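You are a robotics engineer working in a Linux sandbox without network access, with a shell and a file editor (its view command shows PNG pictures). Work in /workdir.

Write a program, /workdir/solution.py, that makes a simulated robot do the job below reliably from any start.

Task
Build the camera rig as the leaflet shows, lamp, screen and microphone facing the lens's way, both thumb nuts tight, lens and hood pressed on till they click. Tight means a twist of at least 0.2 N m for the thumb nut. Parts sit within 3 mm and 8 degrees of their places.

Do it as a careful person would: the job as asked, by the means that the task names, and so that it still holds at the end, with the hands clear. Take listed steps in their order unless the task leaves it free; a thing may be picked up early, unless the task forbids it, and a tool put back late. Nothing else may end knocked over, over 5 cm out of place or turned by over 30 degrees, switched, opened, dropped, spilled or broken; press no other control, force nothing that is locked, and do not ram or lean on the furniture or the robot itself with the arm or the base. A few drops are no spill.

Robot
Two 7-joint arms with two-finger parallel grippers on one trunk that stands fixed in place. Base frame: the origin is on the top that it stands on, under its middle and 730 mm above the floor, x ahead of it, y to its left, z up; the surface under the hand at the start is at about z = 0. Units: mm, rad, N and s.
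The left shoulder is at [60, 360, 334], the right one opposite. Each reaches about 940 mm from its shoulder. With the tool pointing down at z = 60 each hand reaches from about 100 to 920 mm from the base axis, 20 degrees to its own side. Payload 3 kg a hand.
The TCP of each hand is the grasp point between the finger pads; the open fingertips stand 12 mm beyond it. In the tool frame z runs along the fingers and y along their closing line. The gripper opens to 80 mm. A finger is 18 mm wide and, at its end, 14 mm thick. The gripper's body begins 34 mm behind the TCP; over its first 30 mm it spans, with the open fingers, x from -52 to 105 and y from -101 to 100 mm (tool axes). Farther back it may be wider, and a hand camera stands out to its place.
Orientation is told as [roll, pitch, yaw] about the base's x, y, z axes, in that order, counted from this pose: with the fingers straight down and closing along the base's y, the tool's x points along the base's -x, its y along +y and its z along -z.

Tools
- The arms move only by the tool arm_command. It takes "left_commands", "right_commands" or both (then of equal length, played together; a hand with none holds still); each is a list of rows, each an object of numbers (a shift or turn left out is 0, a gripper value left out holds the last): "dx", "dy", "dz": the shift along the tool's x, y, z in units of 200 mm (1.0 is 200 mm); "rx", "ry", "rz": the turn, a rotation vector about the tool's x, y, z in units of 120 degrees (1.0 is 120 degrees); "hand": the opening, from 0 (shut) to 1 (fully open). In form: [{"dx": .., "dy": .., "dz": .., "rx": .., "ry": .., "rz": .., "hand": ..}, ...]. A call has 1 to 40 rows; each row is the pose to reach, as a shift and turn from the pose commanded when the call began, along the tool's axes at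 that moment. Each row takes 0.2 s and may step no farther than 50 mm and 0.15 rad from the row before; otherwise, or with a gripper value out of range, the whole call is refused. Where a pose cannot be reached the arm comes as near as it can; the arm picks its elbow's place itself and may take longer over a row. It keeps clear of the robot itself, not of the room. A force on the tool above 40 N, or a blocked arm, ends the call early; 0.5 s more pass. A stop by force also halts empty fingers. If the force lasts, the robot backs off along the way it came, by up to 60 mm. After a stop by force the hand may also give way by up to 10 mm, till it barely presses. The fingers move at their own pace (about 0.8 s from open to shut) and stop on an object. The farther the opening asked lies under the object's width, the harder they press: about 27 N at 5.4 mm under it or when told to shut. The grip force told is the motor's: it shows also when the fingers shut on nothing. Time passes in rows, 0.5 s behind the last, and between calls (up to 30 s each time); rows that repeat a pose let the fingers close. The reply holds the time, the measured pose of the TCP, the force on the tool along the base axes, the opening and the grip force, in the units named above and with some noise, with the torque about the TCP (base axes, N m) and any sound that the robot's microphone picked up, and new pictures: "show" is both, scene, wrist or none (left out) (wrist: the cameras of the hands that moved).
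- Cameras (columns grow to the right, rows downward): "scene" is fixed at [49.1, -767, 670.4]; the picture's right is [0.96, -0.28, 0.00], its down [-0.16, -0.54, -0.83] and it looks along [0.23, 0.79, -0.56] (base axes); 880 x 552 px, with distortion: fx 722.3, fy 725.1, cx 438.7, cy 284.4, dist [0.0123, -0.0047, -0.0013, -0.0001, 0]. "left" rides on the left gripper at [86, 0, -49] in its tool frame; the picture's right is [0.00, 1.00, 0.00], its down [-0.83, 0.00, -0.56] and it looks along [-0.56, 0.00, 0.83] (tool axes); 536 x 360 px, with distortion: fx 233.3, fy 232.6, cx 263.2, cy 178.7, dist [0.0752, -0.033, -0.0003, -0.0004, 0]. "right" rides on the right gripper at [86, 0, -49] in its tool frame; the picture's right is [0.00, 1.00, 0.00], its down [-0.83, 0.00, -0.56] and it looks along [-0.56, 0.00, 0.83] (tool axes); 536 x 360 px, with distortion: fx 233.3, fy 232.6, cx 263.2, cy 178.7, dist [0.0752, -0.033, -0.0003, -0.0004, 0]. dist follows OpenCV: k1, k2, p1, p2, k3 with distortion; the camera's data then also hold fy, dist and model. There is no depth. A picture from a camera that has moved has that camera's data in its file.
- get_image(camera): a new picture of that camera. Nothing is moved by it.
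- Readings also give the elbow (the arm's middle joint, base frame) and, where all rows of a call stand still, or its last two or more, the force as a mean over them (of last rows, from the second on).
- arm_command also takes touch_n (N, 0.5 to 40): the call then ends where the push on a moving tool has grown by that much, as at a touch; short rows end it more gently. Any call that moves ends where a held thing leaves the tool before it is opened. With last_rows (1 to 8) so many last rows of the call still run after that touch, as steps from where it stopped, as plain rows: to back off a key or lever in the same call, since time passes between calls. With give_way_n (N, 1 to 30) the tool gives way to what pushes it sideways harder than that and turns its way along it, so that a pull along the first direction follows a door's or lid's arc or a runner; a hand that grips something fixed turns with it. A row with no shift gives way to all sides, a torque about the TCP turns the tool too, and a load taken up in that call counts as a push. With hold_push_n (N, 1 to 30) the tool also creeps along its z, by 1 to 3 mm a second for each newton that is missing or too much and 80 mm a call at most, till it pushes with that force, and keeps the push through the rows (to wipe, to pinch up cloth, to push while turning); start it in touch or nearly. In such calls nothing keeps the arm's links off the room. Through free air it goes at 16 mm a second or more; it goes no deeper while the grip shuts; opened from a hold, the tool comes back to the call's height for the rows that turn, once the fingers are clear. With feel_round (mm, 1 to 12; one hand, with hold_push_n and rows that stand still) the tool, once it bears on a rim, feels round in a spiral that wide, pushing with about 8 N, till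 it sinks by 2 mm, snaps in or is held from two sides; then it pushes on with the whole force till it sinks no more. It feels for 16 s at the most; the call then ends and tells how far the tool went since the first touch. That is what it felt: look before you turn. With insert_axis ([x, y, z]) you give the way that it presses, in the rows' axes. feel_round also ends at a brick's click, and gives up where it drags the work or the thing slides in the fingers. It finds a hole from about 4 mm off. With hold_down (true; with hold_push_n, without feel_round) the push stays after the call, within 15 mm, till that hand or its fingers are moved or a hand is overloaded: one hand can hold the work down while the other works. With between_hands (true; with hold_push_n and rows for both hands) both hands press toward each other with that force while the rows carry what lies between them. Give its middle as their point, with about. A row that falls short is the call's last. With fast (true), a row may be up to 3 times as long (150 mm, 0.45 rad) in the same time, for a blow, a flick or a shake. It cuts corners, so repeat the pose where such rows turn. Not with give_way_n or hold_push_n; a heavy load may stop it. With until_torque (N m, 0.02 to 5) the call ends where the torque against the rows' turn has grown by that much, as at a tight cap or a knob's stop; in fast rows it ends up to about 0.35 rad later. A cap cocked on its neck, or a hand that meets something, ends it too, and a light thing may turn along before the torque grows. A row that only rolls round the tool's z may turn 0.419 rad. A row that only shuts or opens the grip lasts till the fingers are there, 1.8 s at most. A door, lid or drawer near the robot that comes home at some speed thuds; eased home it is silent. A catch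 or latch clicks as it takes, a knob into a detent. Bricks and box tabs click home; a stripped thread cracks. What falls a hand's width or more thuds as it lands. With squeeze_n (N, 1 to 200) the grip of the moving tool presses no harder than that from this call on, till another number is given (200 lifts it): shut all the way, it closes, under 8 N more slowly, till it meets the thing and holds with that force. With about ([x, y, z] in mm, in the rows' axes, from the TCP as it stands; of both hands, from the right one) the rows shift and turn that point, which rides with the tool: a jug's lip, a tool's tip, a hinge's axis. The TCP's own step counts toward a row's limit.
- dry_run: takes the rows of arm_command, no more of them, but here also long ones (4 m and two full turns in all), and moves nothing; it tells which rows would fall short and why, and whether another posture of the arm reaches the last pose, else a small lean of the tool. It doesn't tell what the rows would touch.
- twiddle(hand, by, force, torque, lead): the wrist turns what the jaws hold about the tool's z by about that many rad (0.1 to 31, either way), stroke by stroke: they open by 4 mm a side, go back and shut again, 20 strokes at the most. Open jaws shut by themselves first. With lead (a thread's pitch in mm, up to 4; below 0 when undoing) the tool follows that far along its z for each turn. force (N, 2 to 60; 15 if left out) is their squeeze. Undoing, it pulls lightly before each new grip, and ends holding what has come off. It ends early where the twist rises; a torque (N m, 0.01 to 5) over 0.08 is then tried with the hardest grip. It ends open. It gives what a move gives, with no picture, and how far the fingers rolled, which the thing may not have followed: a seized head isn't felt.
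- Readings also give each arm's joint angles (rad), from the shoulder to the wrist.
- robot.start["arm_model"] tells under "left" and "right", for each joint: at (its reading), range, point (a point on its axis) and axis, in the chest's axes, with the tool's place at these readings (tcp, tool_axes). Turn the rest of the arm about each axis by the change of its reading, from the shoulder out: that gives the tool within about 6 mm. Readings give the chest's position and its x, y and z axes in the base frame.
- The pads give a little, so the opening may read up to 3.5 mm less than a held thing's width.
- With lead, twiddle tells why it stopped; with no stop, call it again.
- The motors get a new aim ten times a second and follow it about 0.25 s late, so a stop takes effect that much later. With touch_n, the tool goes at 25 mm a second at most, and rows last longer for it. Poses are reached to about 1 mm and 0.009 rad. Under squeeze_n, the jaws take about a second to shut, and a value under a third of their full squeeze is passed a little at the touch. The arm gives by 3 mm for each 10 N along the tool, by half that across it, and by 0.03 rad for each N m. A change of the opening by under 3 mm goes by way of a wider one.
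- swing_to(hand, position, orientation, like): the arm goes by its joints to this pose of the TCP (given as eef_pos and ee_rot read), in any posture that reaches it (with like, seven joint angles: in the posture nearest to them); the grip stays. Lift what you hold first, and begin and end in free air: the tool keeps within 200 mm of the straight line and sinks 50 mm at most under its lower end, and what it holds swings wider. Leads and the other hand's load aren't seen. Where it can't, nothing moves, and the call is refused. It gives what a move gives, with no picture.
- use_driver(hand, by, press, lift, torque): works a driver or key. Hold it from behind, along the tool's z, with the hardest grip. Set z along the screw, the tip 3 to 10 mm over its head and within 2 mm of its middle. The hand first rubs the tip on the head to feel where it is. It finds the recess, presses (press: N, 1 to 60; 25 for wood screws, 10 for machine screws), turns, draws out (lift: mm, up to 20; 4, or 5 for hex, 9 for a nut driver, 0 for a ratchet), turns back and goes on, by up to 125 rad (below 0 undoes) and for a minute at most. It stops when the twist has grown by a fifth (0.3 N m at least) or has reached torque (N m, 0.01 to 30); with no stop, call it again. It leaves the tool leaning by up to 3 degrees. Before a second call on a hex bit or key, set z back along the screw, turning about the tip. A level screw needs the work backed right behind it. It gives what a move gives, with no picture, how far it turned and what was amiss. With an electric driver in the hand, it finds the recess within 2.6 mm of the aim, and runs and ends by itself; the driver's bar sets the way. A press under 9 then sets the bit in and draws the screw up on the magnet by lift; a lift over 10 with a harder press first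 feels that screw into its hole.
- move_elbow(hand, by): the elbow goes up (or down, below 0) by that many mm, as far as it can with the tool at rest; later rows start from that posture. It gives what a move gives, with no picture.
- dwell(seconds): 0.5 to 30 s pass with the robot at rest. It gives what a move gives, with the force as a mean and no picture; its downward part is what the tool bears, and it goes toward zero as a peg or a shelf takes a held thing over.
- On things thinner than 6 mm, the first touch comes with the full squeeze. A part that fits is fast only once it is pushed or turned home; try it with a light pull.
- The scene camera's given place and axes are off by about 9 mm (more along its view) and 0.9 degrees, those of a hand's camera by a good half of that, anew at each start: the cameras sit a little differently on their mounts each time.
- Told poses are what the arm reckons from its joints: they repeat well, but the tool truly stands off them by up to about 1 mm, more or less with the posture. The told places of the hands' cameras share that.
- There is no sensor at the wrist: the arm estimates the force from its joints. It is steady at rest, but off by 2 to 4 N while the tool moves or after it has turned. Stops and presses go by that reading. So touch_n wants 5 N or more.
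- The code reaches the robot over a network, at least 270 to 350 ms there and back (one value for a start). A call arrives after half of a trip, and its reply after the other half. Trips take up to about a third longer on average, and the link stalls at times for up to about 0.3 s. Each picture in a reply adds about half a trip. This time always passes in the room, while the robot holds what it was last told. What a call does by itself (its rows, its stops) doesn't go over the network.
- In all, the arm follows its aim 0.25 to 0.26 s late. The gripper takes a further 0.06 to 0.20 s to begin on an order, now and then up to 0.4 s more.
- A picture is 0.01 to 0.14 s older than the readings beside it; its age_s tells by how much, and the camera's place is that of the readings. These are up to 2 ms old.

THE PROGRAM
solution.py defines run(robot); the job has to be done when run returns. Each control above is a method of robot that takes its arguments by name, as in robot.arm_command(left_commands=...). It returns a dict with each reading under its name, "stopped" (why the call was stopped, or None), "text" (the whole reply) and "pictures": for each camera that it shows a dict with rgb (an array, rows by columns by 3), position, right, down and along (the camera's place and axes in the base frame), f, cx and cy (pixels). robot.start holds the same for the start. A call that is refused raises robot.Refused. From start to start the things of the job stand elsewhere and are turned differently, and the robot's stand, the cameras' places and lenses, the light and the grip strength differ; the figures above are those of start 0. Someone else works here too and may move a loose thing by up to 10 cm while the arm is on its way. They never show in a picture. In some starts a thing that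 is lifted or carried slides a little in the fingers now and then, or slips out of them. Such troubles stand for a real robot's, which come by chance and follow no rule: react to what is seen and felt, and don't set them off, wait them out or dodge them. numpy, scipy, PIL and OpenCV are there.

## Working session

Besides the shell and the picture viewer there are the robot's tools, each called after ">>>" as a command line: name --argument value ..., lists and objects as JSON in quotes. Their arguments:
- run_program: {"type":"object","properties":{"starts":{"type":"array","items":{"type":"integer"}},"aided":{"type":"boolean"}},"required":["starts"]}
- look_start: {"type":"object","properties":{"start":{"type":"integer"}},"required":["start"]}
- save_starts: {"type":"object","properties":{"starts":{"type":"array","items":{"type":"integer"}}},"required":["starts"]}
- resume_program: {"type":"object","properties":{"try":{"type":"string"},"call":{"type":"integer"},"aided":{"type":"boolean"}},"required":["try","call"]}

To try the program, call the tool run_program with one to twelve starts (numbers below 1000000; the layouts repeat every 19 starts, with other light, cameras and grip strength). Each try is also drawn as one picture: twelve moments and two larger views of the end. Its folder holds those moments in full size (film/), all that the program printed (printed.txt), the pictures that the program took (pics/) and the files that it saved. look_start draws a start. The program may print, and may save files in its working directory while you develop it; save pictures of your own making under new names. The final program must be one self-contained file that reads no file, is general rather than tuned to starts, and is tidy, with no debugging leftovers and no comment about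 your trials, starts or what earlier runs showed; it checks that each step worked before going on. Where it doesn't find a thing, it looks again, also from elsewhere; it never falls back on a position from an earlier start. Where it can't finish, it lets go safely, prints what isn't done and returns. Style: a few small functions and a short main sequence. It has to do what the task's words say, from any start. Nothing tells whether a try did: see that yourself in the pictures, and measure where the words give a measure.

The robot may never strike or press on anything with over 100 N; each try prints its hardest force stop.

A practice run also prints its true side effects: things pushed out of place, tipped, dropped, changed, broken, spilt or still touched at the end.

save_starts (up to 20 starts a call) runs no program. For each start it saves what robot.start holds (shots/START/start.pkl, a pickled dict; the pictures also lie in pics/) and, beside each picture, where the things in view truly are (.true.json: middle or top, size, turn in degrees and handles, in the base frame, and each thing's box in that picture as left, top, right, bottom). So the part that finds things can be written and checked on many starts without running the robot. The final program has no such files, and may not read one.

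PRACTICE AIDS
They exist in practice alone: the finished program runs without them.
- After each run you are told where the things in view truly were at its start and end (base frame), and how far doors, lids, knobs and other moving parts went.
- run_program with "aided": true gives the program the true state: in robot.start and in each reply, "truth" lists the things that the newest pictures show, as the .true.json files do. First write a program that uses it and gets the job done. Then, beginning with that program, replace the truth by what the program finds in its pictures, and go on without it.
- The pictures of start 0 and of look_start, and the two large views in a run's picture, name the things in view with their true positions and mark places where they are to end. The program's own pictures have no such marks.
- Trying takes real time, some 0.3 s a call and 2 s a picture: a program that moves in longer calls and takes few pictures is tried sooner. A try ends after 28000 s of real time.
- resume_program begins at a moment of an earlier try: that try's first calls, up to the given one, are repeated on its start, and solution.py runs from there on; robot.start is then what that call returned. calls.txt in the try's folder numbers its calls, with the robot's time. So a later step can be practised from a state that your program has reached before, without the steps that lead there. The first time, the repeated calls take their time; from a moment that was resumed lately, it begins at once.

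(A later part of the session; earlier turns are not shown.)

>>> run_program --starts '[1,3,4,6,31,28,34,27]'

```text
start 1: the program ran to its end; ended at 474 s after 192 calls; force stops 0; side effects: none; picture: runs/026_start1/film.png
truly, at the start (base frame, mm): rig baseplate middle [419.0, -71.0, 69.0], turned -88.0 degrees; release plate middle [268.0, 63.0, 11.0], turned -150.0 degrees; video camera middle [462.0, 154.0, 39.0], turned -101.0 degrees; camera battery middle [187.0, 176.0, 21.0], turned 26.0 degrees; memory card middle [395.0, 271.0, 21.0], turned -85.0 degrees; side grip middle [485.0, -217.0, 45.0], turned -58.0 degrees; side grip middle [546.0, -443.0, 45.0], turned 84.0 degrees; bridge bar middle [180.0, -91.0, 10.0], turned 75.0 degrees; video lamp middle [369.0, -266.0, 26.0], turned 4.0 degrees; amber filter middle [542.0, -349.0, 34.0], turned -102.0 degrees; shock mount middle [420.0, -206.0, 17.0], turned 23.0 degrees; microphone middle [293.0, -105.0, 18.0], turned 106.0 degrees; windscreen middle [178.0, -258.0, 20.0], turned -176.0 degrees; monitor middle [530.0, 229.0, 31.0], turned -89.0 degrees; power bank middle [367.0, -357.0, 20.0], turned -31.0 degrees; thumb nut middle [295.0, -233.0, 7.0], turned -78.0 degrees
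truly, at the end (base frame, mm): rig baseplate middle [419.0, -71.0, 69.0], turned -88.0 degrees; release plate middle [268.0, 63.0, 11.0], turned -150.0 degrees; video camera middle [462.0, 154.0, 39.0], turned -101.0 degrees; camera battery middle [179.0, 161.0, 21.0], turned -150.0 degrees; memory card middle [395.0, 270.0, 21.0], turned -85.0 degrees; side grip middle [485.0, -218.0, 45.0], turned -58.0 degrees; side grip middle [546.0, -443.0, 45.0], turned 84.0 degrees; bridge bar middle [180.0, -91.0, 10.0], turned 75.0 degrees; video lamp middle [369.0, -266.0, 26.0], turned 4.0 degrees; amber filter middle [542.0, -349.0, 34.0], turned -102.0 degrees; shock mount middle [420.0, -206.0, 17.0], turned 23.0 degrees; microphone middle [293.0, -105.0, 18.0], turned 106.0 degrees; windscreen middle [178.0, -258.0, 20.0], turned -176.0 degrees; monitor middle [530.0, 229.0, 31.0], turned -89.0 degrees; power bank middle [367.0, -357.0, 20.0], turned -31.0 degrees; thumb nut middle [623.0, 303.0, 14.0], turned 22.0 degrees
memory card FAILED 
the left arm finds no way to its side; trying again
battery stands 217.3
side grip FAILED 
thumb nut FAILED there is no room for the thumb nut

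start 3: the program crashed; ended at 148 s after 72 calls; force stops 0; side effects: none; picture: runs/026_start3/film.png
truly, at the start (base frame, mm): rig baseplate middle [430.0, 13.0, 69.0], turned -86.0 degrees; release plate middle [182.0, 208.0, 11.0], turned 55.0 degrees; video camera middle [483.0, 264.0, 39.0], turned -83.0 degrees; camera battery middle [363.0, 184.0, 21.0], turned -117.0 degrees; memory card middle [384.0, 288.0, 21.0], turned -85.0 degrees; side grip middle [368.0, -151.0, 45.0], turned 164.0 degrees; side grip middle [300.0, -251.0, 45.0], turned -118.0 degrees; bridge bar middle [268.0, 50.0, 10.0], turned -89.0 degrees; video lamp middle [168.0, 107.0, 26.0], turned -112.0 degrees; amber filter middle [444.0, -148.0, 34.0], turned -78.0 degrees; shock mount middle [327.0, 55.0, 17.0], turned 120.0 degrees; microphone middle [372.0, -234.0, 18.0], turned 42.0 degrees; windscreen middle [530.0, -249.0, 20.0], turned -19.0 degrees; monitor middle [517.0, 441.0, 31.0], turned -177.0 degrees; power bank middle [208.0, -213.0, 20.0], turned -155.0 degrees; thumb nut middle [239.0, -122.0, 7.0], turned -96.0 degrees
truly, at the end (base frame, mm): rig baseplate middle [430.0, 13.0, 69.0], turned -86.0 degrees; release plate middle [182.0, 208.0, 11.0], turned 55.0 degrees; video camera middle [483.0, 264.0, 39.0], turned -83.0 degrees; camera battery middle [363.0, 184.0, 21.0], turned -117.0 degrees; memory card middle [384.0, 288.0, 21.0], turned -85.0 degrees; side grip middle [368.0, -151.0, 45.0], turned 164.0 degrees; side grip middle [300.0, -251.0, 45.0], turned -118.0 degrees; bridge bar middle [268.0, 50.0, 10.0], turned -89.0 degrees; video lamp middle [168.0, 107.0, 26.0], turned -112.0 degrees; amber filter middle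 [444.0, -148.0, 34.0], turned -78.0 degrees; shock mount middle [327.0, 55.0, 17.0], turned 120.0 degrees; microphone middle [372.0, -234.0, 18.0], turned 42.0 degrees; windscreen middle [530.0, -249.0, 20.0], turned -19.0 degrees; monitor middle [517.0, 441.0, 31.0], turned -177.0 degrees; power bank middle [208.0, -213.0, 20.0], turned -155.0 degrees; thumb nut middle [239.0, -122.0, 7.0], turned -96.0 degrees
filter FAILED 
the filter is not where it was; trying again
Traceback (most recent call last):
  File "solution.py", line 8, in run
    if abs(k-x)<.25: return topple.trial(robot,lambda r:v)
                            ~~~~~~~~~~~~^^^^^^^^^^^^^^^^^^
  File "/workdir/dev/topple.py", line 28, in trial
    persist(bench,lay,part); save(bench,'_laid')
    ~~~~~~~^^^^^^^^^^^^^^^^
  File "/workdir/dev/m_main.py", line 53, in persist
    recover(bench, trouble)
    ~~~~~~~^^^^^^^^^^^^^^^^
  File "/workdir/dev/m_main.py", line 43, in recover
    look_again(bench, bench.lost[0])
    ~~~~~~~~~~^^^^^^^^^^^^^^^^^^^^^^
  File "/workdir/dev/m_main.py", line 24, in look_again
    belief, pose = find_lost(bench, thing, views, (place[:2] - 170 - radius, place[:2] + 170 + radius) if stray is None else table_area(bench))
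                   ~~~~~~~~~^^^^^^^^^^^^^^^^^^^^^^^^^^^^^^^^^^^^^^^^^^^^^^^^^^^^^^^^^^^^^^^^^^^^^^^^^^^^^^^^^^^^^^^^^^^^^^^^^^^^^^^^^^^^^^^^^^^
  File "/workdir/dev/m_main.py", line 11, in find_lost
    finds = [find(thing.name, shape, rest, votes, views, others) for rest in (rests(thing.name) if is_bare else [shift(z=-shape.points[:, 2].min())])]
             ~~~~^^^^^^^^^^^^^^^^^^^^^^^^^^^^^^^^^^^^^^^^^^^^^^^
  File "/workdir/dev/h_find.py", line 141, in find
    poses = votes.poses(shape, rest, yaws, others)
  File "/workdir/dev/h_find.py", line 69, in poses
    weights = np.concatenate([np.full(len(rows), weight / len(rows), np.float32) for rows, weight in ((skin, 1), (edges, -1), (rim, 0.5))])
                                                 ~~~~~~~^~~~~~~~~~~
ZeroDivisionError: division by zero

start 4: the program crashed; ended at 426 s after 202 calls; force stops 0; side effects: none; picture: runs/026_start4/film.png
truly, at the start (base frame, mm): rig baseplate middle [393.0, -33.0, 69.0], turned -92.0 degrees; release plate middle [576.0, 401.0, 11.0], turned -53.0 degrees; video camera middle [436.0, 251.0, 39.0], turned -110.0 degrees; camera battery middle [335.0, 337.0, 21.0], turned 125.0 degrees; memory card middle [551.0, 300.0, 21.0], turned -87.0 degrees; side grip middle [589.0, -259.0, 45.0], turned 47.0 degrees; side grip middle [281.0, -176.0, 45.0], turned -139.0 degrees; bridge bar middle [277.0, 264.0, 10.0], turned -170.0 degrees; video lamp middle [374.0, -252.0, 26.0], turned -150.0 degrees; amber filter middle [464.0, -279.0, 34.0], turned -100.0 degrees; shock mount middle [502.0, -98.0, 17.0], turned 175.0 degrees; microphone middle [194.0, -167.0, 18.0], turned 148.0 degrees; windscreen middle [368.0, -184.0, 20.0], turned -10.0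 degrees; monitor middle [256.0, 38.0, 31.0], turned 179.0 degrees; power bank middle [120.0, -194.0, 20.0], turned -80.0 degrees; thumb nut middle [139.0, 22.0, 7.0], turned -91.0 degrees
truly, at the end (base frame, mm): rig baseplate middle [393.0, -33.0, 69.0], turned -92.0 degrees; release plate middle [576.0, 401.0, 11.0], turned -53.0 degrees; video camera middle [436.0, 251.0, 39.0], turned -110.0 degrees; camera battery middle [335.0, 337.0, 21.0], turned 125.0 degrees; memory card middle [551.0, 300.0, 21.0], turned -87.0 degrees; side grip middle [589.0, -259.0, 45.0], turned 47.0 degrees; side grip middle [281.0, -176.0, 45.0], turned -139.0 degrees; bridge bar middle [277.0, 264.0, 10.0], turned -170.0 degrees; video lamp middle [374.0, -252.0, 26.0], turned -150.0 degrees; amber filter middle [464.0, -279.0, 34.0], turned -100.0 degrees; shock mount middle [417.0, 360.0, 17.0], turned 179.0 degrees; microphone middle [194.0, -167.0, 18.0], turned 148.0 degrees; windscreen middle [328.0, 159.0, 20.0], turned -39.0 degrees; monitor middle [358.0, 422.0, 31.0], turned -120.0 degrees; power bank middle [120.0, -194.0, 20.0], turned -80.0 degrees; thumb nut middle [139.0, 22.0, 7.0], turned -91.0 degrees
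the right arm does not get through; trying again
monitor stands 222.20000000000002
windscreen stands 47.69999999999999
Traceback (most recent call last):
  File "solution.py", line 8, in run
    if abs(k-x)<.25: return topple.trial(robot,lambda r:v)
                            ~~~~~~~~~~~~^^^^^^^^^^^^^^^^^^
  File "/workdir/dev/topple.py", line 28, in trial
    persist(bench,lay,part); save(bench,'_laid')
    ~~~~~~~^^^^^^^^^^^^^^^^
  File "/workdir/dev/m_main.py", line 54, in persist
    return task(bench, *arguments)
  File "/workdir/dev/topple.py", line 9, in lay
    stop=cheapest(picks); pick(bench,part,stop); arm=stop.arm
                          ~~~~^^^^^^^^^^^^^^^^^
  File "/workdir/dev/k_hands.py", line 102, in pick
    arm, before = stop.arm, part.pose
                  ^^^^^^^^
AttributeError: 'NoneType' object has no attribute 'arm'

start 6: the program ran to its end; ended at 427 s after 213 calls; force stops 0; side effects: rig power bank on the floor; picture: runs/026_start6/film.png
truly, at the start (base frame, mm): rig baseplate middle [410.0, 50.0, 69.0], turned -90.0 degrees; release plate middle [177.0, 8.0, 11.0], turned -72.0 degrees; video camera middle [469.0, 263.0, 39.0], turned -105.0 degrees; camera battery middle [398.0, 385.0, 21.0], turned 42.0 degrees; memory card middle [495.0, 374.0, 21.0], turned -100.0 degrees; side grip middle [423.0, -97.0, 45.0], turned -154.0 degrees; side grip middle [566.0, -238.0, 45.0], turned -39.0 degrees; bridge bar middle [260.0, 50.0, 10.0], turned -90.0 degrees; video lamp middle [304.0, -96.0, 26.0], turned -65.0 degrees; amber filter middle [459.0, -170.0, 34.0], turned -91.0 degrees; shock mount middle [362.0, 214.0, 17.0], turned -14.0 degrees; microphone middle [370.0, -187.0, 18.0], turned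 19.0 degrees; windscreen middle [314.0, 61.0, 20.0], turned 6.0 degrees; monitor middle [176.0, 189.0, 31.0], turned 141.0 degrees; power bank middle [226.0, -230.0, 20.0], turned -148.0 degrees; thumb nut middle [209.0, -143.0, 7.0], turned -121.0 degrees
truly, at the end (base frame, mm): rig baseplate middle [410.0, 50.0, 69.0], turned -90.0 degrees; release plate middle [178.0, 8.0, 11.0], turned -72.0 degrees; video camera middle [454.0, 272.0, 39.0], turned -88.0 degrees; camera battery middle [398.0, 385.0, 21.0], turned 42.0 degrees; memory card middle [495.0, 374.0, 21.0], turned -100.0 degrees; side grip middle [423.0, -97.0, 45.0], turned -154.0 degrees; side grip middle [566.0, -238.0, 45.0], turned -39.0 degrees; bridge bar middle [260.0, 50.0, 10.0], turned -90.0 degrees; video lamp middle [304.0, -96.0, 26.0], turned -65.0 degrees; amber filter middle [459.0, -170.0, 34.0], turned -91.0 degrees; shock mount middle [362.0, 214.0, 17.0], turned -14.0 degrees; microphone middle [370.0, -187.0, 18.0], turned 19.0 degrees; windscreen middle [314.0, 61.0, 20.0], turned 6.0 degrees; monitor middle [176.0, 189.0, 31.0], turned 141.0 degrees; thumb nut middle [209.0, -143.0, 7.0], turned -121.0 degrees; thumb nut middle [392.0, -275.0, 7.0], turned 70.0 degrees
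lens FAILED 
the left arm does not get through; trying again
power bank FAILED the power bank is nowhere to be seen
release plate FAILED 
camera stands 40.69999999999999

start 31: the program ran to its end; ended at 1463 s after 631 calls; force stops 0; side effects: none; picture: runs/026_start31/film.png
truly, at the start (base frame, mm): rig baseplate middle [416.0, 58.0, 69.0], turned -103.0 degrees; release plate middle [272.0, -4.0, 11.0], turned 48.0 degrees; video camera middle [431.0, 255.0, 39.0], turned -62.0 degrees; camera battery middle [194.0, 21.0, 21.0], turned -100.0 degrees; memory card middle [452.0, 366.0, 21.0], turned -84.0 degrees; side grip middle [190.0, -239.0, 45.0], turned 176.0 degrees; side grip middle [257.0, 118.0, 45.0], turned -158.0 degrees; bridge bar middle [182.0, 168.0, 10.0], turned -95.0 degrees; video lamp middle [235.0, -132.0, 26.0], turned 71.0 degrees; amber filter middle [432.0, -265.0, 34.0], turned -92.0 degrees; shock mount middle [493.0, -273.0, 17.0], turned -154.0 degrees; microphone middle [436.0, -122.0, 18.0], turned 92.0 degrees; windscreen middle [693.0, -257.0, 20.0], turned 6.0 degrees; monitor middle [235.0, 320.0, 31.0], turned -112.0 degrees; power bank middle [139.0, -88.0, 20.0], turned 179.0 degrees; thumb nut middle [310.0, -86.0, 7.0], turned -165.0 degrees
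truly, at the end (base frame, mm): rig baseplate middle [415.0, 59.0, 69.0], turned -103.0 degrees; video camera middle [387.0, 65.0, 65.0], turned -103.0 degrees; side grip middle [373.0, -10.0, 59.0], turned 59.0 degrees; side grip middle [408.0, 138.0, 59.0], turned 129.0 degrees; bridge bar middle [391.0, 65.0, 115.0], turned -103.0 degrees; video lamp middle [393.0, 88.0, 139.0], turned -103.0 degrees; amber filter middle [383.0, 90.0, 150.0], turned -103.0 degrees; shock mount middle [383.0, 32.0, 130.0], turned -103.0 degrees; microphone middle [381.0, 32.0, 152.0], turned -103.0 degrees; windscreen middle [353.0, 39.0, 160.0], turned 76.0 degrees; monitor middle [440.0, -4.0, 156.0], turned 77.0 degrees; power bank middle [460.0, 94.0, 34.0], turned -103.0 degrees; thumb nut middle [407.0, 138.0, 120.0], turned 171.0 degrees; thumb nut middle [373.0, -10.0, 121.0], turned -14.0 degrees; camera lens middle [342.0, 75.0, 59.0], turned -103.0 degrees; lens hood middle [314.0, 82.0, 59.0], turned 77.0 degrees
The thumb nut holds fast, but was not felt to be home.
the right arm finds no clear way; trying again

start 28: the simulator could not run this start; take another

start 34: the program ran to its end; ended at 744 s after 354 calls; force stops 0; side effects: none; picture: runs/026_start34/film.png
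truly, at the start (base frame, mm): rig baseplate middle [308.0, 253.0, 69.0], turned 97.0 degrees; release plate middle [433.0, 309.0, 11.0], turned -102.0 degrees; video camera middle [410.0, 448.0, 39.0], turned -114.0 degrees; camera battery middle [242.0, 539.0, 21.0], turned 63.0 degrees; memory card middle [513.0, 549.0, 21.0], turned -71.0 degrees; side grip middle [434.0, -10.0, 45.0], turned -139.0 degrees; side grip middle [184.0, 37.0, 45.0], turned -98.0 degrees; bridge bar middle [211.0, 408.0, 10.0], turned 0.0 degrees; video lamp middle [274.0, 89.0, 26.0], turned -49.0 degrees; amber filter middle [540.0, -38.0, 34.0], turned -78.0 degrees; shock mount middle [100.0, 193.0, 17.0], turned 128.0 degrees; microphone middle [620.0, -28.0, 18.0], turned 33.0 degrees; windscreen middle [462.0, -187.0, 20.0], turned 0.0 degrees; monitor middle [169.0, 498.0, 31.0], turned 144.0 degrees; power bank middle [298.0, 4.0, 20.0], turned -38.0 degrees; thumb nut middle [189.0, 329.0, 7.0], turned 37.0 degrees
truly, at the end (base frame, mm): rig baseplate middle [277.0, 152.0, 69.0], turned 155.0 degrees; release plate middle [288.0, 175.0, 25.0], turned -25.0 degrees; video camera middle [289.0, 178.0, 65.0], turned 156.0 degrees; camera battery middle [242.0, 539.0, 21.0], turned 63.0 degrees; memory card middle [513.0, 549.0, 21.0], turned -71.0 degrees; side grip middle [434.0, -10.0, 45.0], turned -139.0 degrees; side grip middle [184.0, 37.0, 45.0], turned -98.0 degrees; bridge bar middle [211.0, 408.0, 10.0], turned 0.0 degrees; video lamp middle [183.0, 639.0, 26.0], turned 60.0 degrees; amber filter middle [540.0, -38.0, 34.0], turned -78.0 degrees; shock mount middle [100.0, 193.0, 17.0], turned 128.0 degrees; microphone middle [620.0, -28.0, 18.0], turned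 33.0 degrees; windscreen middle [462.0, -187.0, 20.0], turned 0.0 degrees; monitor middle [169.0, 498.0, 31.0], turned 144.0 degrees; power bank middle [303.0, 100.0, 34.0], turned -25.0 degrees; thumb nut middle [598.0, 642.0, 7.0], turned 16.0 degrees
the right hand cannot get to its place; trying again
the right arm does not get through; trying again
Stopped, because the way of the memory card stays blocked. Not fitted: memory card, battery, side grip, side grip, bridge bar, thumb nut, thumb nut, lens, hood, shock mount, lamp, microphone, filter, windscreen, monitor.

start 27: the program ran to its end; ended at 1472 s after 628 calls; force stops 0; side effects: none; picture: runs/026_start27/film.png
truly, at the start (base frame, mm): rig baseplate middle [381.0, 7.0, 69.0], turned -82.0 degrees; release plate middle [296.0, 178.0, 11.0], turned -43.0 degrees; video camera middle [430.0, 219.0, 39.0], turned -97.0 degrees; camera battery middle [191.0, 133.0, 21.0], turned 18.0 degrees; memory card middle [442.0, 331.0, 21.0], turned -60.0 degrees; side grip middle [347.0, -144.0, 45.0], turned -47.0 degrees; side grip middle [294.0, -265.0, 45.0], turned 71.0 degrees; bridge bar middle [153.0, -100.0, 10.0], turned -20.0 degrees; video lamp middle [200.0, 57.0, 26.0], turned -71.0 degrees; amber filter middle [497.0, -284.0, 34.0], turned -91.0 degrees; shock mount middle [147.0, 33.0, 17.0], turned -80.0 degrees; microphone middle [334.0, -323.0, 18.0], turned -95.0 degrees; windscreen middle [424.0, -251.0, 20.0], turned -52.0 degrees; monitor middle [180.0, 234.0, 31.0], turned -28.0 degrees; power bank middle [563.0, -310.0, 20.0], turned -141.0 degrees; thumb nut middle [192.0, -187.0, 7.0], turned 22.0 degrees
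truly, at the end (base frame, mm): rig baseplate middle [380.0, 7.0, 69.0], turned -82.0 degrees; release plate middle [356.0, 3.0, 25.0], turned 98.0 degrees; video camera middle [353.0, 3.0, 65.0], turned -82.0 degrees; camera battery middle [351.0, 42.0, 81.0], turned 98.0 degrees; memory card middle [362.0, -37.0, 87.0], turned 98.0 degrees; side grip middle [345.0, 78.0, 59.0], turned 6.0 degrees; side grip middle [366.0, -72.0, 59.0], turned 18.0 degrees; bridge bar middle [356.0, 3.0, 115.0], turned -82.0 degrees; video lamp middle [349.0, 27.0, 139.0], turned -83.0 degrees; amber filter middle [339.0, 26.0, 150.0], turned 97.0 degrees; shock mount middle [361.0, -31.0, 130.0], turned -82.0 degrees; microphone middle [358.0, -32.0, 152.0], turned -81.0 degrees; windscreen middle [330.0, -36.0, 160.0], turned 99.0 degrees; monitor middle [426.0, -43.0, 156.0], turned 98.0 degrees; power bank middle [410.0, 56.0, 34.0], turned 98.0 degrees; thumb nut middle [345.0, 78.0, 120.0], turned -45.0 degrees
the left arm does not get through; trying again
```

```bash
cd /workdir; for d in runs/026_*; do echo $d $(stat -c %y $d/calls.log | cut -c12-19) first $(ls -tr --time-style=+%T -l $d | sed -n 2p | awk '{print $6,$7}') $(tail -1 $d/calls.log | cut -c1-60); done; ps aux | grep -c python; uptime; free -m
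```

```text
runs/026_start1 18:14:34 first 00:00:00 film.png # >>>>> FAILED thumb nut there is no room for the thum
runs/026_start27 18:45:27 first 00:00:00 film.png 628 t1472 swing_to {'hand': 'right', 'position': [330.0, -43
runs/026_start28 22:18:02 first 18:02:27 solution.py # ##### set aside windscreen 0
runs/026_start3 18:06:51 first 00:00:00 film.png 72 get_image {'camera': 'right'}
runs/026_start31 18:45:11 first 00:00:00 film.png 631 t1463 swing_to {'hand': 'left', 'position': [330.0, 430.
runs/026_start34 18:31:54 first 00:00:00 film.png 354 t744 swing_to {'hand': 'left', 'position': [330.0, 430.0
runs/026_start4 18:14:09 first 00:00:00 film.png # close-up shock mount [0.94] [-0.06 0.39 -1.26]
runs/026_start6 18:13:18 first 00:00:00 film.png 213 get_image {'camera': 'left'}
2
 23:36:30 up 17:33,  0 users,  load average: 0.00, 0.00, 0.00
               total        used        free      shared  buff/cache   available
Mem:            3984         306        3754          13          95        3678
Swap:              0           0           0
```

```bash
cd /workdir; wc -l runs/026_start28/calls.log; grep -n "#####\|=====\|!!!!!" runs/026_start28/calls.log | cut -c1-110 | head -70; echo; grep "#####\|=====\|!!!!!" runs/026_start28/calls.log | cut -c1-60 | sort | uniq -c | sort -rn | head; grep -v "^ " runs/026_start28/calls.log | tail -2 | cut -c1-150; ls runs/026_start28/*.pkl | tail -3
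```

```text
1593 runs/026_start28/calls.log
50:      # ##### shut in []
51:      # ===== pick release plate right w32 tilt 36 cost 0.9
92:      # ##### set aside power bank 15
93:      # ===== pick power bank right w60 tilt -12 cost 2.1
122:      # ===== pick power bank right w32 tilt 12 cost 0.5
160:      # ===== pick camera right w53 tilt 12 cost 0.7
172:      # !!!!! the right arm does not get through
185:      # ===== pick camera left w53 tilt 12 cost 0.3
216:      # ===== pick memory card left w2.2 tilt 24 cost 0.3
264:      # ##### askew battery
265:      # ===== pick battery left w18 tilt -0 cost 1.1
273:      # !!!!! the battery has moved
275:      # ##### askew battery
276:      # ===== pick battery left w18 tilt -0 cost 1.6
287:      # !!!!! the battery is not where it was
297:      # ##### turn over battery 3 0 9 147 False
298:      # ##### set aside battery 147
299:      # ===== pick battery left w42.00000000000001 tilt 0 cost 2.4
325:      # ##### turn over battery 3 0 9 147 True
326:      # ===== pick battery right w30.0 tilt 72 cost 2.4
353:      # ===== pick battery right w30 tilt 36 cost 0.4
386:      # ===== pick side grip right w27.8 tilt 36 cost 0.4
419:      # ===== pick side grip left w27.8 tilt 24 cost 0.8
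459:      # ===== pick bridge bar left w12 tilt 36 cost 1.0
508:      # ===== pick thumb nut left w27 tilt -0 cost 0.5
655:      # ===== pick thumb nut left w27 tilt -0 cost 0.7
805:      # ===== pick lens right w48 tilt -12 cost 0.7
840:      # ===== pick hood left w53.6 tilt -12 cost 0.8
875:      # ===== pick shock mount right w24 tilt -0 cost 0.7
910:      # ===== pick lamp left w56 tilt -0 cost 0.6
950:      # ===== pick microphone left w19 tilt 24 cost 0.9
991:      # ===== pick filter right w3 tilt -0 cost 0.4
1033:      # ===== pick windscreen left w29.2 tilt 12 cost 0.6
1092:      # !!!!! the windscreen is not where it was
1106:      # ##### turn over windscreen 1 0 9 53 False
1107:      # ##### set aside windscreen 53
1108:      # ##### tow route ['windscreen']
1109:      # ##### set aside windscreen 0
1110:      # ##### tow route ['windscreen']
1111:      # ##### set aside windscreen 0
1112:      # ##### tow route ['windscreen']
1113:      # ##### set aside windscreen 0
1114:      # ##### tow route ['windscreen']
1115:      # ##### set aside windscreen 0
1116:      # ##### tow route ['windscreen']
1117:      # ##### set aside windscreen 0
1118:      # ##### tow route ['windscreen']
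1119:      # ##### set aside windscreen 0
1120:      # ##### tow route ['windscreen']
1121:      # ##### set aside windscreen 0
1122:      # ##### tow route ['windscreen']
1123:      # ##### set aside windscreen 0
1124:      # ##### tow route ['windscreen']
1125:      # ##### set aside windscreen 0
1126:      # ##### tow route ['windscreen']
1127:      # ##### set aside windscreen 0
1128:      # ##### tow route ['windscreen']
1129:      # ##### set aside windscreen 0
1130:      # ##### tow route ['windscreen']
1131:      # ##### set aside windscreen 0
1132:      # ##### tow route ['windscreen']
1133:      # ##### set aside windscreen 0
1134:      # ##### tow route ['windscreen']
1135:      # ##### set aside windscreen 0
1136:      # ##### tow route ['windscreen']
1137:      # ##### set aside windscreen 0
1138:      # ##### tow route ['windscreen']
1139:      # ##### set aside windscreen 0
1140:      # ##### tow route ['windscreen']
1141:      # ##### set aside windscreen 0

    243       # ##### tow route ['windscreen']
    243       # ##### set aside windscreen 0
      2       # ##### askew battery
      1       # ===== pick windscreen left w29.2 tilt 12 cost 0.6
      1       # ===== pick thumb nut left w27 tilt -0 cost 0.7
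      1       # ===== pick thumb nut left w27 tilt -0 cost 0.5
      1       # ===== pick side grip right w27.8 tilt 36 cost 0.4
      1       # ===== pick side grip left w27.8 tilt 24 cost 0.8
      1       # ===== pick shock mount right w24 tilt -0 cost 0.7
      1       # ===== pick release plate right w32 tilt 36 cost 0.9
770 t1693 swing_to {'hand': 'left', 'position': [290.68, -49.27, 162.55]} -> [290.9 -49.2 162.9] F[ 2.9  1.6 -0.4] M[ 0.01  0.35 -0.41] o36.7 g0.1  
771 get_image {'camera': 'left'}
runs/026_start28/ck_0709_hover.pkl
runs/026_start28/ck_0715_16.pkl
runs/026_start28/ck_0736_hover.pkl
```

```bash
cd /workdir; grep -n "#####\|=====\|!!!!!\|look again" runs/026_start34/calls.log | cut -c1-130; ls runs/026_start34/*.pkl | tail -3; echo; grep -n "#####\|!!!!!\|look again\|tight after\|snap" runs/026_start31/calls.log runs/026_start27/calls.log | cut -c10-150
```

```text
51:      # ##### shut in ['thumb nut']
52:      # ##### set aside thumb nut 0
53:      # ##### tow route ['lens', 'lamp']
54:      # ##### set aside lens 0
55:      # ===== pick lens left w48 tilt 48 cost 1.5
79:      # ##### set aside lamp 0
80:      # ===== pick lamp left w22 tilt 36 cost 0.7
105:      # ===== tow right [307.46 253.31] 97.50 [290.27 175.28] 142.26
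131:      # ##### askew thumb nut
132:      # ===== pick thumb nut right w27 tilt -24 cost 1.1
141:      # !!!!! the right hand cannot get to its place
143:      # ##### shut in ['thumb nut']
144:      # ##### set aside thumb nut 0
145:      # ##### askew thumb nut
146:      # ===== pick thumb nut right w27 tilt -24 cost 3.1
151:      # !!!!! the right arm does not get through
152:      # ##### shut in ['thumb nut']
153:      # ##### set aside thumb nut 0
154:      # ##### tow route []
155:      # ===== tow right [288.62 173.73] 142.08 [275.38 151.22] 155.46
180:      # ===== pick thumb nut left w27 tilt 48 cost 1.9
204:      # ===== pick release plate left w32 tilt 36 cost 1.2
246:      # ===== pick power bank right w32 tilt 12 cost 0.5
281:      # ===== pick camera left w53 tilt 12 cost 1.0
314:      # ##### set aside hood 0
315:      # ===== pick hood left w53.6 tilt 24 cost 0.7
338:      # ##### set aside thumb nut 0
339:      # ===== pick thumb nut left w27 tilt 12 cost 0.4
360:      # ##### set aside thumb nut 0
361:      # ===== pick thumb nut left w27 tilt 12 cost 0.3
382:      # ##### set aside thumb nut 0
383:      # ===== pick thumb nut left w27 tilt 12 cost 0.3
404:      # ##### set aside thumb nut 0
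405:      # ===== pick thumb nut left w27 tilt 12 cost 0.3
426:      # ##### set aside thumb nut 0
427:      # ===== pick thumb nut left w27 tilt 12 cost 0.3
448:      # ##### set aside thumb nut 0
449:      # ===== pick thumb nut left w27 tilt 12 cost 0.3
470:      # ##### set aside thumb nut 0
471:      # ===== pick thumb nut left w27 tilt 12 cost 0.3
runs/026_start34/ck_0226_hover.pkl
runs/026_start34/ck_0231_3.pkl
runs/026_start34/ck_0354_end.pkl

start31/calls.log:50:      # ##### shut in []
start31/calls.log:51:      # ##### set aside release plate 8
start31/calls.log:439:      # tight after 3
start31/calls.log:624:449 t1073 arm_command {'left_commands': 11, 'touch_n': 18} -> [337.2  76.9  58.1] F[-3.4 -1.6 -0.5] M[ 0.05 -0.01  0.16
start31/calls.log:625:      # push -9 [-0.5  0.1  0.1  0.5 -0.3  0.3] TOUCH snap
start31/calls.log:660:473 t1122 arm_command {'left_commands': 13, 'touch_n': 18} -> [307.1  84.4  59. ] F[-0.5 -1.  -2.7] M[ 0.13 -0.23  0.17
start31/calls.log:661:      # push -9 [-0.6 -0.5  1.2  0.4 -0.  -0. ] TOUCH snap
start31/calls.log:819:      # !!!!! the right arm finds no clear way
start27/calls.log:50:      # ##### shut in []
start27/calls.log:385:      # !!!!! the left arm does not get through
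start27/calls.log:398:      # look again thumb nut 0.91 [292.41 -22.82   0.  ] [-0. -0.  1.]
start27/calls.log:399:      # ##### set aside thumb nut 47
start27/calls.log:488:      # tight after 3
start27/calls.log:495:      # ##### set aside thumb nut 46
start27/calls.log:576:      # tight after 3
start27/calls.log:609:441 t1105 arm_command {'left_commands': 12, 'touch_n': 18} -> [304.3  -6.7  61.8] F[-0.3 -1.8  0.6] M[-0.16 -0.13  0.06
start27/calls.log:610:      # push -9 [ 0.9 -0.4  0.4 -0.1 -0.1  0.2] TOUCH snap
start27/calls.log:648:469 t1163 arm_command {'right_commands': 10, 'touch_n': 6} -> [271.   -8.9  61. ] F[ 0.1  0.3 -1.4] M[ 0.    0.06 -0.08
start27/calls.log:649:      # push 3 [-0.3  0.1  3.  -0.1  0.1  0. ]  snap
```

```bash
cd /workdir; cat dev/raw.sh; grep -n "pick thumb nut" runs/026_start31/calls.log; awk 'NR>=440 && NR<=600' runs/026_start31/calls.log | grep -v "swing_to\|get_image" | sed -e "s/arm_command//; s/_commands'//; s/stopped in row/SR/; s/the commanded pose.*//" | cut -c1-190 | sed -n 1,75p
```

```text
#!/bin/bash
# raw.sh RUN from to [width]
awk -v a=$2 -v b=$3 '/^[0-9]/{n=$1} n>=a && n<=b' /workdir/runs/$1/calls.log | sed -E "s/arm_command //; s/'(left|right)_commands'/rows/; s/\(the readings are from after the stop\)//; s/; the commanded pose [^{]*//; s/the force on the tool changed by as much as was asked/TOUCH/; s/stopped in //; s/\((left|right) hand\)//; s/\{'stops so far[^}]*\}//; s/ +/ /g; s/\[ /[/g; s/'//g" | cut -c1-${4:-170}
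385:      # ===== pick thumb nut right w27 tilt -0 cost 1.0
446:      # ===== pick thumb nut left w27 tilt -0 cost 0.7
318 t767  {'right: 1} -> [407.8 138.  128.7] F[0.5 0.2 0.9] M[0.   0.04 0.08] o38.9 g0.1  
319 t769  {'right: 4} -> [407.6 138.  184.8] F[ 0.1 -1.1 -0.8] M[ 0.15  0.02 -0.11] o38.9 g0.0  
      # rig [0.67 0.   0.84 0.   0.4  0.86 0.57 0.08 0.   0.01] base [ 0.4 -0.4  0.1 -0.  -0.   0.2] mount [-0.  -0.1  0.1  0.  -0.1 -0. ]
      # seated thumb nut 0.61 0.53 0.42 [ 0.1 -0.2  0.3 -0.  -0.   0. ]
      # rig [0.68 0.   0.84 0.   0.4  0.85 0.57 0.3  0.   0.  ] base [ 0.  -0.3  0.1 -0.  -0.  -0.1] mount [-0.  -0.1  0.1  0.  -0.  -0. ]
      # ===== pick thumb nut left w27 tilt -0 cost 0.7
321 t774  {'left: 1} -> [329.9 429.5 479.7] F[-0.2 -1.8 -3.1] M[0.23 0.17 0.  ] o40.6 g0.1  
326 t786  {'left: 1} -> [ 332.4 -232.4   72.7] F[ 0.7 -1.2 -0.5] M[ 0.12  0.22 -0.02] o40.6 g0.0  
      # close-up thumb nut [0.86] [1.32 0.83 0.  ]
328 t790  {'left: 12, 'touch_n': 9} -> [ 334.  -231.4   16.7] F[-1.6  1.5 -0.5] M[-0.13 -0.16  0.02] o40.6 g0.0  
329 t791  {'left: 1} -> [ 333.9 -231.3   16.7] F[-0.5  1.7 -0.4] M[-0.11 -0.05  0.04] o25.9 g45.6  
      # opening 25.90 27
330 t792  {'left: 3} -> [ 333.7 -231.1   41.1] F[ 0.5 -1.4 -1. ] M[ 0.19 -0.02 -0.04] o25.9 g44.9  
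      # grip 1 [0.66, 0.6, 0.54, 0.54] [0.18 0.45 0.12]
      # rig [0.77 0.   0.75 0.46 0.77 0.   0.   0.57 0.04 0.3  0.68] base [-0.2  1.5  0.2  0.  -0.   0.2] mount [-0.3 -0.   0.2  0.   0.   0. ] [ 0.2  0.   0.1 -0.   0.  -0. ]
333 t798  {'left: 1} -> [374.5  -9.9 148.9] F[1.7 0.7 0.5] M[-0.18  0.16  0.12] o25.9 g45.0  
334 t800  {'left: 3, 'touch_n': 9} -> [376.1 -11.  139.2] F[-0.3  0.  -1.7] M[ 0.13 -0.13 -0.08] o25.9 g44.9  
      # rig [0.78 0.06 0.78 0.53 0.66 0.   0.   0.54 0.02 0.19 0.69] base [ 0.   0.3  0.1  0.  -0.  -0. ] mount [-0.3 -0.1  0.2  0.   0.   0. ] [ 0.1  0.  -0.  -0.1  0.  -0. ]
      # off [ 0.3 -0.7 -0.3  0.2 -0.1 -0.2]
336 t802  {'left: 1, 'touch_n': 9} -> [376.1 -11.  139.3] F[-0.2  0.7 -0.2] M[-0.01  0.01  0.  ] o25.9 g44.1  
337 t803  {'left: 13, 'touch_n': 6} -> [375.9 -10.2 137.1] F[-1.3  0.   1. ] M[0.18 0.05 0.07] o25.9 g44.9 SR 4 (left hand): the force on the tool changed by as much as was asked; 
      # on rod [-0.3 -0.1  7.6  0.2 -0.1 -0.2]
338 t858 twiddle {'hand': 'left', 'by': 16, 'lead': 1.25, 'torque': 0.3} -> [374.9 -10.  134.3] F[-1.5  1.6  1.8] M[ 0.   -0.39  0.  ] o41.4 g0.1  {'fingers rolled': 16.005, 'strokes': 6}
339 t860  {'left: 1} -> [375.8  -9.8 133. ] F[-1.5  3.5  1.9] M[-0.28 -0.44  0.06] o41.4 g0.0  
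340 t924 twiddle {'hand': 'left', 'by': 16, 'lead': 1.25, 'torque': 0.3} -> [375.5 -10.6 131. ] F[-1.6  0.2  0.1] M[ 0.08 -0.27  0.05] o41.9 g0.1  {'fingers rolled': 16.005, 'strokes': 6}
341 t926  {'left: 1} -> [375.3 -10.6 129.9] F[-2.4  1.8  2.1] M[-0.13 -0.42  0.04] o41.9 g0.0  
342 t926  {'left: 1} -> [375.4 -10.4 130. ] F[-2.7  2.1  2.4] M[-0.15 -0.49  0.04] o41.9 g0.1  
343 t928  {'left: 1} -> [375.6 -10.1 129.8] F[-1.7  1.4  2.4] M[-0.01 -0.41  0.1 ] o41.9 g0.2  
344 t929  {'left: 1} -> [375.3 -10.2 129.7] F[-3.5  1.4  2.4] M[-0.02 -0.39  0.06] o25.9 g44.7  
345 t932  {'left: 12, 'until_torque': 0.25} -> [373.  -10.  129.6] F[-8.6  2.  -2.6] M[-0.26  0.26 -0.17] o25.9 g44.7  
      # SHORT
346 t934  {'left: 1} -> [373.3  -9.9 129.6] F[ 0.5 -1.3 -2.9] M[-0.02  0.22 -0.2 ] o38.9 g0.0  
347 t935  {'left: 1} -> [373.   -9.9 129.5] F[ 0.3 -1.2 -3.2] M[-0.02  0.18 -0.19] o38.9 g0.0  
348 t936  {'left: 1} -> [374.1  -9.6 129.5] F[ 0.4 -0.8 -0.7] M[0.15 0.1  0.01] o38.9 g0.0  
      # SHORT
349 t937  {'left: 1} -> [373.7  -9.2 129.5] F[-0.8  0.9 -0.8] M[0.09 0.36 0.03] o25.9 g44.8  
350 t938  {'left: 12, 'until_torque': 0.25} -> [373.7  -9.2 129.5] F[-2.6  2.6 -0.1] M[-0.11 -0.08 -0.04] o25.9 g45.1  
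      # SHORT
351 t940  {'left: 1} -> [374.2  -9.9 129.6] F[ 2.4 -0.2 -0.6] M[-0.01  0.28 -0.1 ] o38.9 g0.1  
352 t941  {'left: 1} -> [374.2  -9.9 129.6] F[ 2.1  0.3 -0.8] M[-0.06  0.28 -0.1 ] o38.9 g0.0  
353 t942  {'left: 1} -> [374.2  -9.9 129.6] F[ 2.2  0.  -1.1] M[-0.03  0.29 -0.11] o38.9 g0.2  
      # SHORT
354 t943  {'left: 1} -> [373.2  -9.3 129.4] F[-0.9  0.3 -0.4] M[ 0.12  0.23 -0.1 ] o25.9 g45.3  
355 t944  {'left: 12, 'until_torque': 0.25} -> [373.2  -9.3 129.4] F[-4.4  4.   0.8] M[-0.01 -0.03  0.08] o25.9 g44.8  
      # SHORT
356 t946  {'left: 1} -> [373.3  -9.3 129.4] F[-1.4  0.9  0.3] M[-0.05 -0.01 -0.04] o38.9 g0.1  
357 t947  {'left: 1} -> [373.2  -9.3 129.4] F[-1.2  0.5  0.4] M[ 0.    0.02 -0.05] o38.9 g0.0  
358 t948  {'left: 1} -> [373.2  -9.3 129.4] F[-1.1  0.3 -0.2] M[-0.02  0.04 -0.05] o38.9 g0.1  
      # SHORT
359 t949  {'left: 1} -> [373.2  -9.3 129.4] F[-1.2  0.6  0. ] M[-0.05  0.   -0.06] o25.9 g45.6  
360 t950  {'left: 12, 'until_torque': 0.25} -> [373.2  -9.3 129.4] F[ 0.3 -1.2 -0.1] M[0.06 0.08 0.02] o25.9 g45.1  
      # SHORT
361 t952  {'left: 1} -> [373.3  -9.3 129.3] F[-1.7  0.9  0.3] M[-0.09 -0.28  0.06] o38.9 g0.0  
362 t952  {'left: 1} -> [373.3  -9.3 129.4] F[-2.2  0.6  0.4] M[-0.08 -0.34  0.05] o38.9 g0.1  
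363 t954  {'left: 1} -> [373.3  -9.3 129.4] F[-2.5  0.6  0. ] M[-0.08 -0.36  0.07] o38.9 g0.1  
      # SHORT
364 t955  {'left: 1} -> [373.3  -9.2 129.3] F[-2.2  0.7  0.5] M[-0.09 -0.34  0.05] o25.9 g44.8  
365 t956  {'left: 12, 'until_torque': 0.25} -> [373.3  -9.2 129.3] F[-0.1 -0.1  0.1] M[ 0.02  0.   -0.01] o25.9 g44.8  
      # SHORT
366 t958  {'left: 1} -> [373.3  -9.2 129.3] F[ 0.1 -0.2 -0.1] M[ 0.04 -0.02  0.04] o38.9 g0.0  
367 t958  {'left: 1} -> [373.3  -9.2 129.3] F[-0.4 -0.6 -0.3] M[ 0.1  -0.05  0.05] o38.9 g0.1  
368 t960  {'left: 1} -> [373.3  -9.2 129.3] F[-0.1 -0.3 -0.6] M[ 0.11 -0.04  0.03] o38.9 g0.0  
      # SHORT
369 t961  {'left: 1} -> [373.3  -9.2 129.2] F[ 0.  -0.7 -0.5] M[0.12 0.02 0.05] o25.9 g45.4  
370 t962  {'left: 12, 'until_torque': 0.25} -> [373.3  -9.2 129.2] F[-0.3  0.1 -0.2] M[-0.01  0.01  0.  ] o25.9 g45.3  
      # SHORT
371 t963  {'left: 1} -> [373.3  -9.2 129.2] F[ 0.2 -0.1 -0.4] M[ 0.    0.02 -0.03] o38.9 g0.0  
372 t964  {'left: 1} -> [373.3  -9.2 129.2] F[ 0.5  0.7 -1. ] M[-0.06  0.05 -0.02] o38.9 g0.1  
373 t965  {'left: 1} -> [373.3  -9.2 129.2] F[ 0.7  0.5 -0.6] M[-0.04  0.08 -0.01] o38.9 g0.1  
      # SHORT
374 t966  {'left: 1} -> [373.3  -9.2 129.2] F[ 0.7  0.8 -0.5] M[-0.03  0.05 -0.01] o25.9 g44.7  
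375 t968  {'left: 12, 'until_torque': 0.25} -> [373.3  -9.2 129.2] F[-0.2  0.1  0. ] M[0.   0.   0.01] o25.9 g45.0  
      # SHORT
376 t969  {'left: 1} -> [373.3  -9.2 129.1] F[-0.1 -0.1  0.3] M[ 0.01 -0.03  0.  ] o38.9 g0.1  
377 t970  {'left: 1} -> [373.3  -9.2 129.1] F[-0.7  0.2  0.4] M[-0.01 -0.12  0.01] o38.9 g0.0  
```

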